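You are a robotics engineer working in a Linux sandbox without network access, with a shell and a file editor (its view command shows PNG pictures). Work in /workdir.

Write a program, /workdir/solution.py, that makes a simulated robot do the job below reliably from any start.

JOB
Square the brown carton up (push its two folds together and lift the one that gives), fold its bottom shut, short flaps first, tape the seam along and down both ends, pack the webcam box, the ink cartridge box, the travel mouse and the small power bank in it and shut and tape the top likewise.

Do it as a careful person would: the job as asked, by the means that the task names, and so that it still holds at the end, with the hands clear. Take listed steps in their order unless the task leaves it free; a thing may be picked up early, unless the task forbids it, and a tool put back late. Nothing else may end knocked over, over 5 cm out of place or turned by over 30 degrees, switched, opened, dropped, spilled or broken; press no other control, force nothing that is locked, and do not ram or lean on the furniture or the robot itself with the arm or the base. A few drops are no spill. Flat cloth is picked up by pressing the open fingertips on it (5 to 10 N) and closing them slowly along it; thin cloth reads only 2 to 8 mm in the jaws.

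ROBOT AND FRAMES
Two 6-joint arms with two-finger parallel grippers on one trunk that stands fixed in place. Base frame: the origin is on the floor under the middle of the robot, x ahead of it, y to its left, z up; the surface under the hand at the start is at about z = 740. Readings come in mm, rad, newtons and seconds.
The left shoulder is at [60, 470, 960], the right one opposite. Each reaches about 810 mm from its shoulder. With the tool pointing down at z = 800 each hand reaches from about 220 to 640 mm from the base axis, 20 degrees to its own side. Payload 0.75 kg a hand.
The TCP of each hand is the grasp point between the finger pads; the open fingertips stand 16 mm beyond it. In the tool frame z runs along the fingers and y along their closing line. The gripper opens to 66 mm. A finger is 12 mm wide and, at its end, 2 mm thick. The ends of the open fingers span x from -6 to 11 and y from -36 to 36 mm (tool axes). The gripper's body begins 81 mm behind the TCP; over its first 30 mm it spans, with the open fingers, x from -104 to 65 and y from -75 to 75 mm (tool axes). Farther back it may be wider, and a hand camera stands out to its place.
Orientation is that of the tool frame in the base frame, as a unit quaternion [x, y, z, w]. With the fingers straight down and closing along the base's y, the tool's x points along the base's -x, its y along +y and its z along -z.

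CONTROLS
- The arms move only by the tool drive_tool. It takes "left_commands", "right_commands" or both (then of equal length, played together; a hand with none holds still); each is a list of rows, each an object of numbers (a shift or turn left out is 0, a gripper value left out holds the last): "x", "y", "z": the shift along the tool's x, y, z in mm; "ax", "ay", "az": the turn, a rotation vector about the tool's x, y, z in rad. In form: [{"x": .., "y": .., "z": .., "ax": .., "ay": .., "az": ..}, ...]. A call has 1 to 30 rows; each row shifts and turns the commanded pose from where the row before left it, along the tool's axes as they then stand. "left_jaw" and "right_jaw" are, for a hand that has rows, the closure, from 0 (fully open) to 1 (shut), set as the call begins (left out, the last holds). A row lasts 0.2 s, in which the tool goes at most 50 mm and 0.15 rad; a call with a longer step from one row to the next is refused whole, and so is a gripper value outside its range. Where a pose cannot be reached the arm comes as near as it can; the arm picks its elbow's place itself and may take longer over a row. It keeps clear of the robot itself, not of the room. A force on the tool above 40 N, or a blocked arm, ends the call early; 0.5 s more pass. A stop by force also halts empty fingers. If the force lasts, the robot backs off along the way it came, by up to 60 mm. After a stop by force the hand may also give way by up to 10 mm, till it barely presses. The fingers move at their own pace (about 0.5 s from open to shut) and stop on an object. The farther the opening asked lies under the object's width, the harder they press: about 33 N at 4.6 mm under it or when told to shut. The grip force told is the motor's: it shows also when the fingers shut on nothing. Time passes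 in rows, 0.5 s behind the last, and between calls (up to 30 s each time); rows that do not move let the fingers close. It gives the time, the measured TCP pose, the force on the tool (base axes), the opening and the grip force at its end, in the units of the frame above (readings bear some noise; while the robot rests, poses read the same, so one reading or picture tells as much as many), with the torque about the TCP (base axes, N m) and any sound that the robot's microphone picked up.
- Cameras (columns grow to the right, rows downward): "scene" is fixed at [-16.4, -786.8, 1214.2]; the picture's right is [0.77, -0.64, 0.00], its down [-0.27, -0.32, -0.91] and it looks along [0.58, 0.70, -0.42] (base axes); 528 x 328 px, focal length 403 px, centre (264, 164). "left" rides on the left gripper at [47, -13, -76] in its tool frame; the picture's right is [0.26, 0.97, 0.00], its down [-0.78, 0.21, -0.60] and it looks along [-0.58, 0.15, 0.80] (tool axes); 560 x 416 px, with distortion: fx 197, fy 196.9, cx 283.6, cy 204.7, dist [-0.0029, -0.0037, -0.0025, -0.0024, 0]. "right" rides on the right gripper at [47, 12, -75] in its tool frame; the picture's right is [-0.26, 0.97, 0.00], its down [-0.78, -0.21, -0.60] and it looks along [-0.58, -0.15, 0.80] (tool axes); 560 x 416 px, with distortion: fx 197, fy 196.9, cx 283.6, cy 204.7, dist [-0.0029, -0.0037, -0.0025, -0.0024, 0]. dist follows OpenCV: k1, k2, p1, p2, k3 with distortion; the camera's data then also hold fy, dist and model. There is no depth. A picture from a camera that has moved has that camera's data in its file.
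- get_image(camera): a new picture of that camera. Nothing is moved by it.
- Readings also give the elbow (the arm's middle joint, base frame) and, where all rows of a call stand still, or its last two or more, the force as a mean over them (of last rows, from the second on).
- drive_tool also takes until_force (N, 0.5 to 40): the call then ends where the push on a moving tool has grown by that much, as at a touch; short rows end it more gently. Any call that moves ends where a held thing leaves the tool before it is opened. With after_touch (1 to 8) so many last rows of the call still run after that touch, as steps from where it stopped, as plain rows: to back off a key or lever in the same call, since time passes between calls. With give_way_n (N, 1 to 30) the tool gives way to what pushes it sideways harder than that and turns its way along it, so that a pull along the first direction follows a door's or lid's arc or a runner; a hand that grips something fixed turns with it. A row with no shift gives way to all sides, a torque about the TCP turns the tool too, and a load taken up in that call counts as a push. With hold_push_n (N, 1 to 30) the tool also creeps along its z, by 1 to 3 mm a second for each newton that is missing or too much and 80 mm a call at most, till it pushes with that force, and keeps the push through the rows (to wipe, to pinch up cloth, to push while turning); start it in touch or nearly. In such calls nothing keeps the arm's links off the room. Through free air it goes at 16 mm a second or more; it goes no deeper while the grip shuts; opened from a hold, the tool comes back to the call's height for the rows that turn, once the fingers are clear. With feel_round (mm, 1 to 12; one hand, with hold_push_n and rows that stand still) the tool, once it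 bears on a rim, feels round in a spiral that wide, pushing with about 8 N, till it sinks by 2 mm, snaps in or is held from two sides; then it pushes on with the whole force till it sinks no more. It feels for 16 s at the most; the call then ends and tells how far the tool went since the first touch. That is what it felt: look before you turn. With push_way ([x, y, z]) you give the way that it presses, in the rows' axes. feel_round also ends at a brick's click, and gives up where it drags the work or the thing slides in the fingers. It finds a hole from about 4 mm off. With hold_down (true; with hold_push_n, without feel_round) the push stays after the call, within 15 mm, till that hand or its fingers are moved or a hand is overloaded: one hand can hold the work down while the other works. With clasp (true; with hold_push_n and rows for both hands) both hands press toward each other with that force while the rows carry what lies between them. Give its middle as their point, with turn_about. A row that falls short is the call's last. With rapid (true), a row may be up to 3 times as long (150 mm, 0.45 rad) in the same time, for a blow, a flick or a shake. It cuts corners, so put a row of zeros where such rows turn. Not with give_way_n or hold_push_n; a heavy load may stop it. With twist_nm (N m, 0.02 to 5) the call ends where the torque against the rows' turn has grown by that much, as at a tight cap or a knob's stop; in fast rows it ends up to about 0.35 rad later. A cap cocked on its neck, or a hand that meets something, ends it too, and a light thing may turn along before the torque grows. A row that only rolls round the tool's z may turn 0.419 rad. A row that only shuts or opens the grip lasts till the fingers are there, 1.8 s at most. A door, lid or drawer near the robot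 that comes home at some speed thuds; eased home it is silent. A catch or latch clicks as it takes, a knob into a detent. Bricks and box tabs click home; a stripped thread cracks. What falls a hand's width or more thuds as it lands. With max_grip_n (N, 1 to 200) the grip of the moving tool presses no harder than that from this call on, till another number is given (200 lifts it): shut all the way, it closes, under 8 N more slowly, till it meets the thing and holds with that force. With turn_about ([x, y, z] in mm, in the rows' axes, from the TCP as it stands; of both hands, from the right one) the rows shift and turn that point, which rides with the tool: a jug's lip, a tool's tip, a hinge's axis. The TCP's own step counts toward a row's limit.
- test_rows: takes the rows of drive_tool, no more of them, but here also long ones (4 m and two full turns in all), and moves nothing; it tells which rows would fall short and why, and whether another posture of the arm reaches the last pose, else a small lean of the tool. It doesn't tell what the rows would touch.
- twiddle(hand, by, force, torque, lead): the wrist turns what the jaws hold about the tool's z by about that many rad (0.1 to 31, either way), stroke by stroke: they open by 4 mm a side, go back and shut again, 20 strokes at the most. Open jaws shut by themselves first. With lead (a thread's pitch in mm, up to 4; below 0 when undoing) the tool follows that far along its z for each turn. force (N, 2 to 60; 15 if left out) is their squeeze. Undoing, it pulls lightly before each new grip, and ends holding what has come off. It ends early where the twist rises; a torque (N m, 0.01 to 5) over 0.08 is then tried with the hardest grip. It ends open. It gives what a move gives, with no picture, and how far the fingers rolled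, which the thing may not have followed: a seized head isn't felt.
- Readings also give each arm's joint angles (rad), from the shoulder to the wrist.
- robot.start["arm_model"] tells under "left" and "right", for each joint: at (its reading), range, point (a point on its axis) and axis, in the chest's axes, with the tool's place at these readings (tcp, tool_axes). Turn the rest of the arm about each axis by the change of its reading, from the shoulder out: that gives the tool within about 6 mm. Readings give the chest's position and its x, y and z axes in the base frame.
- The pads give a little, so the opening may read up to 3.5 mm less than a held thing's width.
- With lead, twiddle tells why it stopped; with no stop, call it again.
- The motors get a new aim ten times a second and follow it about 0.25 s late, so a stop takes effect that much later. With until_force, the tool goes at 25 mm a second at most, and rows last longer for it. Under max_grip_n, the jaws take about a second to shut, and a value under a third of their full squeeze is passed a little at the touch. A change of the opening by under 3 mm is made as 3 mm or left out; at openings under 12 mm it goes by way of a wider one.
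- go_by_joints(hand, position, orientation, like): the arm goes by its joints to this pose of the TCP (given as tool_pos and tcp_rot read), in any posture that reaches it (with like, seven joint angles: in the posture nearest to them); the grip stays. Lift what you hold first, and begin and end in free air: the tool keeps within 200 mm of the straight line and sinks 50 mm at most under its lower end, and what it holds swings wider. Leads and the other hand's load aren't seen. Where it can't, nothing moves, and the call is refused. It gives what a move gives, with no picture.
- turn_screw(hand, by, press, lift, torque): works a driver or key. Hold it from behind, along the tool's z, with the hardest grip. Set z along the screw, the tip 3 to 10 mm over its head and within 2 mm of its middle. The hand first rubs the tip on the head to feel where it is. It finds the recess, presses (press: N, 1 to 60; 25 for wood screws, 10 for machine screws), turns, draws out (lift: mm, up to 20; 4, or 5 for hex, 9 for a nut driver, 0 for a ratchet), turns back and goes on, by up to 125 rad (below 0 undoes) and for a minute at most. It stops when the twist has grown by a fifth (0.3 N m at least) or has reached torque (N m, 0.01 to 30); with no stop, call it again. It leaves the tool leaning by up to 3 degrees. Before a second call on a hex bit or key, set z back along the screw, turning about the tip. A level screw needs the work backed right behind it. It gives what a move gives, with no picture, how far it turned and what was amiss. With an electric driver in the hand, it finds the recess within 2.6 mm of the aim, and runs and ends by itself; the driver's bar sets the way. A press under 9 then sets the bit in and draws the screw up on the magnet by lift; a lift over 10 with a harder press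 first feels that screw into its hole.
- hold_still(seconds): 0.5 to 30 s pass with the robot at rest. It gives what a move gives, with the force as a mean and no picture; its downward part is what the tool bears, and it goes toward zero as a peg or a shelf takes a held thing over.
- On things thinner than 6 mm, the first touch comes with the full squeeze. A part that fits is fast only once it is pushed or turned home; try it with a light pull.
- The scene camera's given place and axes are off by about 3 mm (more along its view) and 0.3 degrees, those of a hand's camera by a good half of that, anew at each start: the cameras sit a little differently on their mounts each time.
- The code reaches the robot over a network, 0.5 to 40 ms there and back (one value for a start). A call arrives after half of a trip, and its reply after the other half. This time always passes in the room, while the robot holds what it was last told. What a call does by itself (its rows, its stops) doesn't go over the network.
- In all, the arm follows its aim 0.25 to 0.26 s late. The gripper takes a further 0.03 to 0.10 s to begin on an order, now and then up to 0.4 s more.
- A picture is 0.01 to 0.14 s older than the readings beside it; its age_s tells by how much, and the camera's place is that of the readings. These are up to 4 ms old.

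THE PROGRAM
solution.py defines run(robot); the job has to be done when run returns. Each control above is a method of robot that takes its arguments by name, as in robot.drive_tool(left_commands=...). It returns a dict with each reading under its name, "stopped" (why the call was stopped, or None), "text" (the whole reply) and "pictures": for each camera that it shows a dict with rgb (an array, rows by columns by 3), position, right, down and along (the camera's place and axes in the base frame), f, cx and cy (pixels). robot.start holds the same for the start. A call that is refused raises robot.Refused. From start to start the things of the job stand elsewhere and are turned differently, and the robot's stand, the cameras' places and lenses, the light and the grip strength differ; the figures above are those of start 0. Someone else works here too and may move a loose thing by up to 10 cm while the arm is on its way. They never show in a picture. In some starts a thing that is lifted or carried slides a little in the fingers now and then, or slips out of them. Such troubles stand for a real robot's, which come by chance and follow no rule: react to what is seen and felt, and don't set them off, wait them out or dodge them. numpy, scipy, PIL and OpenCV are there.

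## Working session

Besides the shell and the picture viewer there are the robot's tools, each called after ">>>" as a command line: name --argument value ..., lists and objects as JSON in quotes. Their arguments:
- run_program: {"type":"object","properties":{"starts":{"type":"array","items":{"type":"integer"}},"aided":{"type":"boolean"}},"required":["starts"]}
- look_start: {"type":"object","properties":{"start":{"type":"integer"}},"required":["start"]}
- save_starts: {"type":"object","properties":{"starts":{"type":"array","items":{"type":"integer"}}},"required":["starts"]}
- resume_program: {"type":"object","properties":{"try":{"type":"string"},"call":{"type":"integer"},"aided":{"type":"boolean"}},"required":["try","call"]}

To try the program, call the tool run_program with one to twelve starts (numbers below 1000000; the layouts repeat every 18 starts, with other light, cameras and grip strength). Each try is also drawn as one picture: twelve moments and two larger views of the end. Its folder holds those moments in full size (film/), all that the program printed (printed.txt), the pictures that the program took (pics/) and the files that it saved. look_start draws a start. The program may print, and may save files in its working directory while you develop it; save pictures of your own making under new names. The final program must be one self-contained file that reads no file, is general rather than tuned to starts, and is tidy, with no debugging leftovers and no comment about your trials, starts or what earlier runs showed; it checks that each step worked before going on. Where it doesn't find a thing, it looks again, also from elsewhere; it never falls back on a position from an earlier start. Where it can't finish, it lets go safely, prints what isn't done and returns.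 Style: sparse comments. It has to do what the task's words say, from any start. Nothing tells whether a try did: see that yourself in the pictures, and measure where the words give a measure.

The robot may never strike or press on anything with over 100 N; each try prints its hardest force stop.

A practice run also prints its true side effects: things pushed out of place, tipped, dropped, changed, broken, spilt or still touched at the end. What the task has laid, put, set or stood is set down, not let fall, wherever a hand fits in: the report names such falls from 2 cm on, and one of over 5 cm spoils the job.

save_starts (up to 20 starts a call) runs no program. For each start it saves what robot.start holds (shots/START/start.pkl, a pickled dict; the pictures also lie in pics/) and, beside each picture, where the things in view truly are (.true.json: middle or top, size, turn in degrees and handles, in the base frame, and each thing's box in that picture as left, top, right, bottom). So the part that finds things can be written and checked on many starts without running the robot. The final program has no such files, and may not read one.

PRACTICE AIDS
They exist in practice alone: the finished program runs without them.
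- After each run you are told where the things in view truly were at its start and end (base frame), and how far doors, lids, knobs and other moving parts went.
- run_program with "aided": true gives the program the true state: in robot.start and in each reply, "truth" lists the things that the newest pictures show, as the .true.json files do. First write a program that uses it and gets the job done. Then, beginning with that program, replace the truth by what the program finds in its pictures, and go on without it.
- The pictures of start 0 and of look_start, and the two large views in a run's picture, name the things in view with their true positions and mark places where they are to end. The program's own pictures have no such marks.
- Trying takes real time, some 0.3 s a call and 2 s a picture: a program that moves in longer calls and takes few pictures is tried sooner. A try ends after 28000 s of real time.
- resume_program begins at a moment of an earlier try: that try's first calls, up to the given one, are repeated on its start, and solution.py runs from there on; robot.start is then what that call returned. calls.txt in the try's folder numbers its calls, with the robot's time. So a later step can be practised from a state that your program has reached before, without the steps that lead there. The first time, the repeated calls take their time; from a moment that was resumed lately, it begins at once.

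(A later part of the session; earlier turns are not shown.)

```bash
cd /workdir; cat src/dev.py src/mk.py src/build.py; cat dev/l.sh; ls; ls dev
```

```text
import pickle, time, zlib, base64, traceback, io
class Pk(pickle.Pickler):
    def persistent_id(s,o): return (type(o).__name__,o.__dict__) if type(o).__name__ in('Arm','Carton','Item') else None
class Unpk(pickle.Unpickler):
    def persistent_load(s,p): o=object.__new__(globals()[p[0]]);o.__dict__.update(p[1]);return o
def dumps(o): f=io.BytesIO();Pk(f).dump(o);return f.getvalue()
def loads(b): return Unpk(io.BytesIO(b)).load()
np.set_printoptions(precision=1, suppress=True, linewidth=220)
def log(*a):
    with open('log.txt','a') as f: print(*a,file=f)
class Spy:
    def __init__(s,r,n=0): s.r=r;s.start=r.start;s.n=s.n0=n;s.T={};s.shots=[];s.last={k:v for k,v in r.start.items() if k not in('pictures','truth')};s.note(r.start)
    def note(s,r):
        for t in r.get('truth') or []: s.T[t['name'].replace('brown carton ','')]=dict(t,n=s.n)
    def fresh(s): return {k:v for k,v in s.T.items() if v['n']>s.n0}
    def __getattr__(s,k):
        def call(**kw):
            s.n+=1;r=getattr(s.r,k)(**kw)
            if k=='get_image':
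                s.note(r);p=dict(r['pictures'][kw['camera']]);del p['rgb']
                s.shots.append(dict(n=s.n,n0=s.n0,camera=kw['camera'],pic=p,reply=s.last,T=s.fresh(),tag=TAG[0]))
            else:
                s.n0=s.n;s.last={k:v for k,v in r.items() if k not in('pictures','truth')}
                ex=[l for l in r['text'].split('\n') if 'stopped in' in l or 'out of reach' in l or 'heard' in l or 'left the' in l]
                if [e for e in ex if e!='heard: rip'] or r['stopped']: log('   !!',s.n,r['clock'],r['stopped'],[e[:120] for e in ex])
            return r
        return call
TAG=['']
def true_carton(T,guess):
    sh=T.get('right wall',T.get('left wall',{'now':guess.shear}))['now'];s=75*cos(sh);h=75*sin(sh)
    M={'front':(-s,h+1.5,50.5),'back':(s,-h-1.5,50.5),'left':(-111.5,0,47),'right':(111.5,0,47)};P=[];Q=[];A=[]
    for n,m in M.items():
        for e,k in(('top',1),('bottom',-1)):
            t=T.get('%s %s flap'%(n,e))
            if t: P.append(vec(*m)*(1,1,k));Q.append(t['pivot']);A.append(t['now'])
    if len(P)<3: return None
    P=np.array(P);Q=np.array(Q);R=Rotation.align_vectors(Q-Q.mean(0),P-P.mean(0))[0].as_matrix();C=Q.mean(0)-R@P.mean(0)
    S=max((np.diag(vec(*d)) for d in((1,1,1),(-1,-1,1),(1,-1,-1),(-1,1,-1))),key=lambda S:np.trace(guess.pose[1].T@R@S))
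    up,lo=list(guess.upper),list(guess.lower)
    for p,a in zip(P@S,A):
        i=(0 if p[0]<0 else 1) if abs(p[0])>100 else (2 if p[1]>0 else 3)
        (up if p[2]>0 else lo)[i]=a
    return Carton((C,R@S),sh if S[2,2]>0 else 180-sh,tuple(up),tuple(lo))
def show(c): return 'none' if c is None else '%s yaw %.1f tilt %.0f sh %.0f up %s lo %s'%(c.pose[0],c.yaw,min(np.degrees(np.arccos(np.clip(np.abs(c.pose[1][2]),0,1)))),c.shear,np.round(c.upper).astype(int).tolist(),np.round(c.lower).astype(int).tolist())
def true_roller(T,hand):
    g=T.get('blue tape gun')
    if not g: return None
    h=vec(*g['handles'][0]);d=unit(vec(*g['centre'])-h);v0=-hand[1][:,1]
    p=unit(v0-d*(v0@d));k=np.arctan2(17.5,95.25);u=d*np.cos(k)-p*np.sin(k);v=p*np.cos(k)+d*np.sin(k)
    return h,np.c_[u,v,np.cross(u,v)]
_fit=fit;QUAL=[0]
def fit(*a,**k):
    r=_fit(*a,**k);QUAL[0]=r[1];return r
class Dev(Job):
    OVERRIDE=False;depth=0
    def say(s,*a): r=s.body.robot;log('  %d %.0fs'%(r.n,r.last['clock']),*a)
    def mark(s,what,**k):
        r=s.body.robot;s.marks.append(dict(n=r.n,n0=r.n0,what=what,tag=TAG[0],carton=s.carton,**k))
    def checked(s,what,f,views,*a,**k):
        if s.depth: return f(views,*a,**k)
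        s.depth=1;err=None;t=time.process_time();s.mark(what,args=a,kw=k)
        try: out=f(views,*a,**k)
        except Setback as e: err=e
        finally: s.depth=0
        c=s.carton;tr=true_carton(s.body.robot.fresh(),c)
        s.say(what,'q %.2f cpu %.1f'%(QUAL[0],time.process_time()-t),err or '',show(c))
        if tr:
            d=c.pose[0]-tr.pose[0];dy=wrap(c.yaw-tr.yaw);fl=max([abs(c.upper[i]-tr.upper[i]) for i in a[0]]) if what=='flaps' else 0
            bad=err or norm(d[:2])>10 or abs(dy)>4 or fl>10 or (what=='shear' and abs(c.shear-tr.shear)>6)
            log('        BAD err',d,'%.1f'%dy,'true',show(tr)) if bad else log('            err',d[:2],'%.1f'%dy,*(('sh %.0f'%tr.shear,np.round(tr.upper)) if what!='locate' else ()))
            if bad and s.OVERRIDE and norm(turn_between(tr.pose[1],rot(EZ,tr.yaw-c.yaw)@c.pose[1]))<12:
                s.carton=replace(tr,pose=(tr.pose[0],rot(EZ,tr.yaw-c.yaw)@c.pose[1]),upper=tr.upper if what=='flaps' else c.upper,lower=c.lower)
                return {'locate':s.carton,'shear':tr.shear}.get(what) or min(tr.upper[i] for i in a[0])
        if err: raise err
        return out
    def locate(s,*a,**k): return s.checked('locate',super().locate,*a,**k)
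    def see_shear(s,*a,**k): return s.checked('shear',super().see_shear,*a,**k)
    def see_flaps(s,*a,**k): return s.checked('flaps',super().see_flaps,*a,**k)
    def peek(s,what):
        s.body.robot.get_image(camera='scene');s.say(what,'true',show(true_carton(s.body.robot.fresh(),s.carton)),'F',s.body.reply['left_force'],s.body.reply['right_force'])
    def see_item(s,name,views,reach):
        s.mark('item',item=s.items[name],reach=reach);t=time.process_time();it=super().see_item(name,views,reach);tr=s.body.robot.fresh().get(name)
        s.say('item',name[:6],reach,'cpu %.1f'%(time.process_time()-t),it and (it.pose[0][:2].round().tolist(),round(heading(it.pose[1][:,0]))),
              tr and it and ('err',(it.pose[0]-tr['centre'])[:2].round().tolist(),round(wrap(heading(it.pose[1][:,0])-tr['yaw']-90*(tr['size'][0]<tr['size'][1]),180)),tr['tilt']) or tr and tr['centre'])
        return it
    def still_there(s,item,views):
        s.mark('still',item=item);ok=super().still_there(item,views);tr=s.body.robot.fresh().get(item.name)
        s.say('still',ok,'q %.2f'%QUAL[0],tr and (item.pose[0]-tr['centre'])[:2]);return ok
    def see_in_hand(s,name,views,held):
        s.mark('inhand',item=s.items[name],held=held);return super().see_in_hand(name,views,held)
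    def gunerr(s):
        h=s.body.pose('right');g=true_roller(s.body.robot.fresh(),h)
        if g:
            c=true_carton(s.body.robot.fresh(),s.carton) or s.carton;X,Y,_=c.pose[1].T;u=g[1][:,0];t=joined(inverse(h),g)
            log('        err true',placed(placed(ROLLER,g),inverse(c.pose)).round()-50*EZ,'box',(s.carton.pose[0]-c.pose[0])[:2].round(),round(s.carton.yaw-c.yaw,1))
            return t
    def see_gun_in_hand(s,views,pivots=False):
        s.mark('gun',held=s.held,pivots=pivots);h=super().see_gun_in_hand(views,pivots);g=joined(s.body.pose('right'),h);X,Y,_=s.carton.pose[1].T;u=g[1][:,0]
        s.say('gun q %.2f'%QUAL[0],'seen',s.roller(h),'model',s.roller(),'piv %.0f/%.0f'%(s.pivot_of(s.held),s.pivot_of(h)),'lean %.0f side %.0f'%(np.degrees(np.arctan2(u@X,-u[2])),np.degrees(np.arcsin(u@Y))),'op %.0f'%s.body.opening('right'));s.gunerr()
        return h
    def roll(s,*a,**k):
        r=super().roll(*a,**k);s.say('roll',[np.round(x).tolist() for x in a[-1]],r,s.roller(),'op %.0f'%s.body.opening('right'),'F',vec(*s.body.reply['right_force']).round())
        if PEEK: s.see_gun_in_hand(s.body.look('left','scene'))
        return r
PEEK=True
def devrun(robot,resume=None,first=None,last=None,override=False):
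    st=loads(zlib.decompress(base64.b64decode(resume))) if resume and robot.start['clock']>1 else None
    r=Spy(robot,st['n'] if st else 0);j=Dev(r);j.OVERRIDE=override;j.marks=[];b=j.body
    if st:
        j.__dict__.update(st['job']);b.__dict__.update(st['body']);j.left,j.right=b.arms.values();first=first or st['next']
        if first=='seal': j.carton=replace(j.carton,shear=90)
    else: first=None
    names=[n for n,_ in j.steps()];t=time.time()
    def dump():
        open('data.pkl','wb').write(dumps(dict(shots=r.shots,T=r.T,start=r.last,marks=j.marks,gains=b.gains,cal=[(a.offsets,a.mount) for a in b.arms.values()]+[b.scene_mount])))
    try:
        for n,f in j.steps()[names.index(first or names[0]):]:
            TAG[0]=n;log('==',n,'call',r.n,'clock',r.last['clock'],'real %.0f'%(time.time()-t))
            open('ck_%s.txt'%n,'wb').write(base64.b64encode(zlib.compress(dumps(dict(n=r.n,next=n,job={k:v for k,v in j.__dict__.items() if k not in('body','left','right','marks','plan','OVERRIDE')},body={k:v for k,v in b.__dict__.items() if k not in('robot','reply')})))))
            if n==last: break
            f();dump()
    except Exception:
        log('FAILED',TAG[0],traceback.format_exc()[-700:])
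        try: j.body.look(*CAMERAS);log('   true',show(true_carton(r.fresh(),j.carton)))
        except Exception: pass
    log('end call',r.n,'clock',r.last['clock'],'real %.0f'%(time.time()-t));dump()
"""python src/mk.py [RUN:STEP ...] [first=STEP] [last=STEP] [ov] [x=extra.py]"""
import sys,glob,subprocess
a=[x.split(':') for x in sys.argv[1:] if ':' in x];k=dict(x.split('=') for x in sys.argv[1:] if '=' in x);ck={}
for run,step in a:
    d=glob.glob('/workdir/runs/%s'%run)[0];l=[l.split() for l in open(d+'/log.txt') if l.startswith('== '+step+' ')][-1]
    ck[float(l[5])]=open(d+'/ck_%s.txt'%step).read();print(run,step,'call',l[3])
open('/workdir/src/e.py','w').write('def run(robot):\n    ck=%r\n    devrun(robot,ck and ck[min(ck,key=lambda t:abs(t-robot.start["clock"]))],%r,%r,%r)\n'%(ck,k.get('first'),k.get('last'),'ov' in sys.argv))
subprocess.run([sys.executable,'/workdir/src/build.py','dev.py']+([k['x']] if 'x' in k else [])+['e.py'],check=True)
import sys,glob,ast
src=''.join(open(f).read() for f in sorted(glob.glob('/workdir/src/p[0-9]*.py')))
for f in sys.argv[1:]: src+='\n\n'+open(f if f[0]=='/' else '/workdir/src/'+f).read()
ast.parse(src);open('/workdir/solution.py','w').write(src)
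#!/bin/bash
# l.sh RUN [from-step]
for f in /workdir/runs/$1*/log.txt; do echo "#### $f"; awk -v s="$2" 's==""||f||$0~"^== "s" "{f=1;print}' $f | grep -v '^  File\|^    [~^]\|^    [a-z]\|^ *[~^]*$' | sed 's/ cpu [0-9.]*//; s/ tilt 0//; s/ lo \[0, 0, 0, 0\]//; s/  */ /g; s/, /,/g' | awk '/^ err/{printf " %s",$0;next}{printf "\n%s",$0}' | cut -c1-210; echo; done
dev
pics
runs
shots
solution.py
src
start0
v
ba.py
dry.py
dry2.py
e1.py
enh.py
fitk.py
g1.py
g2.py
g3.py
g4.py
g5.py
g6.py
g7.py
g8.py
gl.sh
l.sh
lib0.py
mk.sh
mont.py
off.py
p5_066.py
pics.py
plot.py
reach.py
reach2.py
show.sh
smoke.py
steps.py
t1.py
t10.py
t2.py
t3.py
t4.py
t5.py
t6.py
t7.py
t8.py
t9.py
vis.py
zoom.py
```

```bash
cd /workdir; export OMP_NUM_THREADS=1 OPENBLAS_NUM_THREADS=1; ls runs | tail -5; dev/l.sh 070 seal | tail -50; cat dev/pics.py dev/zoom.py dev/reach2.py dev/dry2.py; ls runs/070_start17 runs/070_start17/pics | tail -30
```

```text
066_start17
067_start17
068_start17
069_start17
070_start17
#### /workdir/runs/070_start17/log.txt

== seal call 333 clock 419.2 real 0
 350 450s locate q 0.78 [401.7 -51.8 866.5] yaw -35.0 sh 90 up [90,90,90,88]  err [0.7 2.8] 1.2
 352 450s gun q 0.59 seen [117.3 5.6 48.8] model [120.5 -4.6 52.1] piv 50/53 lean -1 side 1 op 22  err true [118. 13. 48.] box [1. 3.] 1.2
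 356 454s gun q 0.56 seen [148.7 3.8 9.3] model [149.2 0.8 10.8] piv 53/54 lean 4 side 1 op 22  err true [151. 8. 9.] box [1. 3.] 1.2
 360 461s roll [124,-22,4,[-8,0]] True [101.2 1.4 -19.5] op 24 F [ -2. -10. -11.]
 362 461s gun q 0.66 seen [118.7 -2.6 -21.1] model [101.2 1.4 -19.5] piv 54/53 lean 6 side 0 op 24  err true [126. 2. -22.] box [1. 3.] 1.2
 363 462s roll [124,-10.0,4,[-8,0]] True [101.1 0.4 -1.7] op 24 F [ -8. -13. -12.]
 365 462s gun q 0.62 seen [120.7 -1.2 -3.2] model [101.1 0.4 -1.7] piv 54/53 lean 7 side 1 op 24  err true [125. 2. -4.] box [1. 3.] 1.2
 371 467s gun q 0.54 seen [103.6 0.8 34.3] model [101.2 -0.5 38.5] piv 54/54 lean -1 side 2 op 22  err true [104. 5. 35.] box [0. 3.] 1.0
 374 472s roll [90,12,-1,[0,-15]] True [97.1 2.9 10.2] op 22 F [12. 6. 12.]
 376 472s gun q 0.58 seen [92.7 -3.3 10.9] model [97.1 2.9 10.2] piv 54/52 lean -1 side 0 op 22  err true [93. 2. 12.] box [0. 3.] 1.1
 377 474s roll [25,12,0,[0,-15]] True [34.2 0.1 10.4] op 22 F [10. 7. 10.]
 379 474s gun q 0.62 seen [31. -5.3 10.9] model [34.2 0.1 10.4] piv 54/53 lean 1 side 0 op 22  err true [30. -4. 12.] box [0. 3.] 1.1
 382 479s gun q 0.43 seen [ 30.5 -11.4 11. ] model [32.8 -0. 10.5] piv 54/51 lean 1 side -1 op 22  err true [31. -4. 12.] box [1. 2.] 1.2
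 383 481s roll [-40.0,12,0,[0,-15]] True [-29.5 -0.5 11.1] op 22 F [ 7. 6. 11.]
 385 481s gun q 0.41 seen [-33.3 1.3 11.6] model [-29.5 -0.5 11.1] piv 51/51 lean 2 side 3 op 22  err true [-34. 5. 13.] box [-0. 1.] 1.0
 387 481s gun q 0.41 seen [-33.5 0.5 11.6] model [-29.5 -0.6 11.1] piv 51/51 lean 2 side 3 op 22  err true [-34. 5. 13.] box [0. 2.] 1.1
 388 485s roll [-92.0,12,0,[0,-15]] True [-82.5 -1.7 11. ] op 22 F [-2. -6. 1.]
 390 485s gun q 0.52 seen [-81.4 1.3 11. ] model [-82.5 -1.7 11. ] piv 51/52 lean 3 side 3 op 22  err true [-84. 1. 13.] box [0. 1.] 1.2
 392 485s gun q 0.53 seen [-81.1 1.2 11. ] model [-82.2 -2.6 11. ] piv 51/52 lean 3 side 3 op 22  err true [-84. 1. 13.] box [0. 2.] 1.2
 393 487s roll [-115.0,12,0,[0,-15]] True [-107.9 -2. 10.6] op 22 F [ -3. -10. -2.]
 395 487s gun q 0.63 seen [-108.5 -4.2 10.7] model [-107.9 -2. 10.6] piv 52/52 lean 3 side 1 op 22  err true [-107. -2. 13.] box [3. 0.] 1.2
 403 499s gun q 0.51 seen [-144.6 -8.8 -10.1] model [-145.3 0.6 -10.8] piv 52/50 lean 62 side 1 op 22  err true [-151. -3. -11.] box [-1. 1.] 1.6
 407 505s roll [-124,-22,62,[12,0]] False [-102.9 8.4 -15.2] op 24 F [-6. 6. -5.]
 409 505s gun q 0.65 seen [-121.4 14.1 -39. ] model [-102.9 8.4 -15.2] piv 50/52 lean 57 side 0 op 24  err true [-124. 8. -38.] box [-2. 1.] 1.4
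 410 507s roll [-124,-54,62,[12,0]] True [-100.7 3.9 -50.1] op 25 F [-8. 28. -6.]
 412 507s gun q 0.66 seen [-122.1 8. -75.8] model [-100.7 3.9 -50.1] piv 50/52 lean 56 side 1 op 25  err true [-126. 1. -76.] box [-2. 2.] 1.6
 414 507s gun q 0.68 seen [-122.1 8.7 -74.4] model [-103. 2.3 -50.1] piv 50/52 lean 57 side 2 op 25  err true [-126. 1. -76.] box [0. 1.] 1.3
 !! 415 511.8 None ['heard: snap']
FAILED seal Traceback (most recent call last):
<run_path>.Setback: a pose is out of reach
 true [406.5 -54.5 866.6] yaw -35.8 sh 90 up [90,90,90,90] lo [0,0,0,1]
end call 421 clock 519.3 real 177

exec(open('/workdir/dev/off.py').read())
"pics.py RUN cols scale n n n..."
N=[]
for a in sys.argv[4:]: N+=list(range(int(a.split('-')[0]),int(a.split('-')[-1])+1))
b,V,T=load(sys.argv[1],min(N),max(N))
tile([label(v.rgb,v.n) for v in V if v.n in N],int(sys.argv[2]),scale=float(sys.argv[3]))
exec(open('/workdir/dev/off.py').read())
"zoom.py RUN x0,y0,x1,y1 scale cols n..."
x0,y0,x1,y1=map(int,sys.argv[2].split(','));N=[int(a) for a in sys.argv[5:]]
b,V,T=load(sys.argv[1],min(N),max(N));S=float(sys.argv[3])
tile([label(cv2.resize(np.clip(v.rgb[y0:y1,x0:x1]*1.6,0,255).astype(np.uint8),None,fx=S,fy=S,interpolation=cv2.INTER_CUBIC),v.n) for v in V if v.n in N],int(sys.argv[4]))
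LIB=1
exec(open('/workdir/dev/dry2.py').read())
j,k=mk(17,[])
def ok(p): q=j.right.solve(p);return j.right.stretch(p)<592 and q[1]<66 and j.right.allows(q) and q[4]>10
for piv in(38,46):
 j.held=j.in_hand(piv)
 for taped in(False,True):
  print('pivot',piv,'taped',taped,'(cells: most negative far lean / largest near lean) yaw -15 -20 -25 -30 -35 -40')
  for x,y in[(380,-50),(400,-50),(380,-90),(400,-90),(400,-130),(420,-130)]:
    o=[]
    for yaw in range(-15,-41,-5):
        j.carton=replace(Carton.standing(vec(x,y),yaw,taped),upper=(90,)*4)
        far=[l for l in range(-20,13,4) if ok(j.roller_at(140,25,l)) and ok(j.roller_at(102,30,-1))];near=[l for l in range(56,111,4) if ok(j.roller_at(-124,-55,l,(8,0))) and ok(j.roller_at(-138,-20,l))]
        o.append('%3s/%3s'%(far[0] if far else '--',near[-1] if near else '--'))
    print('   ',x,y,'  '.join(o))
j.carton=replace(Carton.standing(vec(400,-90),-27,True),upper=(90,)*4);p=j.roller_at(-124,-55,90);P=placed(HAND_POINTS,p);print(p[0],j.right.chain(j.right.solve(p))[1][2:4],P.min(0),P.max(0),j.right.solve(p))
exec(open('/workdir/dev/off.py').read())
import traceback
class Kin:
    def __init__(s,start):
        s.start=dict(start);s.r=dict(start);s.arms={h:Arm(h) for h in HANDS};s.Q={h:[] for h in HANDS};s.t=0;s.job=None;s.gap=999
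    def drive_tool(s,**kw):
        r=dict(s.r,stopped=None,text='heard: rip');P={}
        for h in HANDS:
            p=vec(*r[h+'_tool_pos']),Rotation.from_quat(r[h+'_tcp_rot']).as_matrix();P[h]=[p]
            for row in kw.get(h+'_commands',[]):
                d=vec(*row.values());assert norm(d[:3])<=50 and norm(d[3:])<=.15,d
                p=p[0]+p[1]@d[:3],p[1]@rot(np.degrees(d[3:]));q=s.arms[h].solve(p);s.Q[h].append(np.r_[q,s.arms[h].stretch(p),placed(HAND_POINTS,p)[:,2].min()-740]);P[h].append(p)
            r[h+'_tool_pos']=p[0];r[h+'_tcp_rot']=Rotation.from_matrix(p[1]).as_quat();r[h+'_joint angles']=np.radians(np.insert(s.arms[h].solve(p),2,0))
            if h+'_jaw' in kw: r[h+'_opening']=max(66*(1-kw[h+'_jaw']),s.w if h=='left' else 19)
        n=max(map(len,P.values()));s.t+=.5+.2*(n-1)
        for i in range(0,n,2):
            a,b=(placed(HAND_POINTS[::4],P[h][min(i,len(P[h])-1)]) for h in HANDS)
            if norm(a.mean(0)-b.mean(0))<330: s.gap=min(s.gap,np.linalg.norm(a[:,None]-b[None],axis=2).min())
        s.r=r;return r
    def hold_still(s,seconds): s.t+=seconds;return s.r
    def report(s,tag):
        o=[]
        for h,Q in s.Q.items():
            if Q: Q=np.array(Q);o.append('%s q2<%.0f q3<%.0f q4 %.0f..%.0f q5>%.0f q6 %.0f..%.0f str %.0f low %.0f jump %.0f'%(h[0],Q[:,1].max(),Q[:,2].max(),Q[:,3].min(),Q[:,3].max(),Q[:,4].min(),Q[:,5].min(),Q[:,5].max(),Q[:,6].max(),Q[:,7].min(),np.abs(np.diff(Q[:,:6],axis=0)).max() if len(Q)>1 else 0))
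        print('%-17s t%4.0f gap %3.0f'%(tag,s.t,s.gap),' | '.join(o));s.Q={h:[] for h in HANDS};s.gap=999
class Dry(Job):
    def locate(s,views,*g,**k):
        s.carton=g[0] if g else s.carton;return s.carton
    def see_shear(s,views,shears): return s.carton.shear
    def see_flaps(s,views,idx,angles=0): return min(s.carton.upper[i] for i in idx)
    def see_item(s,name,views,reach): s.body.robot.w=s.items[name].size[1];return s.items[name]
    def see_gun_in_hand(s,*a): return s.held
    def follow(s,*a): pass
    def still_there(s,*a): return True
    def see_in_hand(s,n,v,held): return held
    def pop(s,lean):
        Job.pop(s,lean);s.carton=s.carton.sheared(10);return True
    def raise_walls(s):
        s.see_shear=lambda *a:85;Job.raise_walls(s);s.carton=s.carton.sheared(85)
def mk(st,verbose):
    f='/workdir/v/stock%d.pkl'%st
    b,V,T=load('05[67]_start%d'%st) if not os.path.exists(f) else (None,)*3
    if b:
        j=Job(FakeRobot(b.reply));j.body=b;j.take_stock(V);pickle.dump(({k:v for k,v in j.__dict__.items() if k not in('body','left','right')},b.reply),open(f,'wb'))
    d,rep=pickle.load(open(f,'rb'));k=Kin(rep);k.w=0;j=Dry(k);j.__dict__.update(d);j.body.look=lambda *c:[None];j.body.SAG=np.zeros(3)
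    for n in verbose:
        def wrapf(f,n=n):
            def g(*a,**kw):
                k.report('  ..') if any(k.Q.values()) and 0 else None
                r=f(*a,**kw);k.report(' '+n);return r
            return g
        setattr(j,n,wrapf(getattr(j,n)))
    return j,k
if 'LIB' not in globals():
    upto=sys.argv[1]
    for st in map(int,sys.argv[2:]):
        j,k=mk(st,'drag pop stow fold_short_flaps fold_long_flaps take_gun tape_far_end tape_top tape_near_end'.split() if upto=='seal2' else ['drag']);print('start',st)
        find_gun=lambda *a:j.gun
        fit=lambda v,l,p,*a:(p,1)
        Carton.evidence=lambda s,*a:s.shear
        for n,f in j.steps()[1:]:
            try: f()
            except Exception as e: print(n,'FAILED',traceback.format_exc()[-600:]);break
            k.report(n)
            if n=='clear': print('    ',[(i.name[:3],i.pose[0][:2].round().tolist(),round(heading(i.pose[1][:,0]))) for i in j.items.values()])
            if n==upto: break
429_left.json
429_left.png
430_scene.json
430_scene.png
432_left.json
432_left.png
433_scene.json
433_scene.png
440_left.json
440_left.png
441_scene.json
441_scene.png
446_left.json
446_left.png
447_scene.json
447_scene.png
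449_left.json
449_left.png
450_scene.json
450_scene.png
451_left.json
451_left.png
452_scene.json
452_scene.png
457_left.json
457_left.png
458_right.json
458_right.png
459_scene.json
459_scene.png
```

```bash
cd /workdir; export OMP_NUM_THREADS=1 OPENBLAS_NUM_THREADS=1
ls runs/070_start17/film runs/070_start17; python dev/pics.py 070_start17 2 1.3 419-421
```

```text
runs/070_start17:
calls.txt
ck_seal.txt
data.pkl
film
film.png
log.txt
pics
printed.txt
solution.py

runs/070_start17/film:
00_419s.png
01_423s.png
02_450s.png
03_454s.png
04_462s.png
05_472s.png
06_482s.png
07_485s.png
08_487s.png
09_505s.png
10_507s.png
11_519s.png
```

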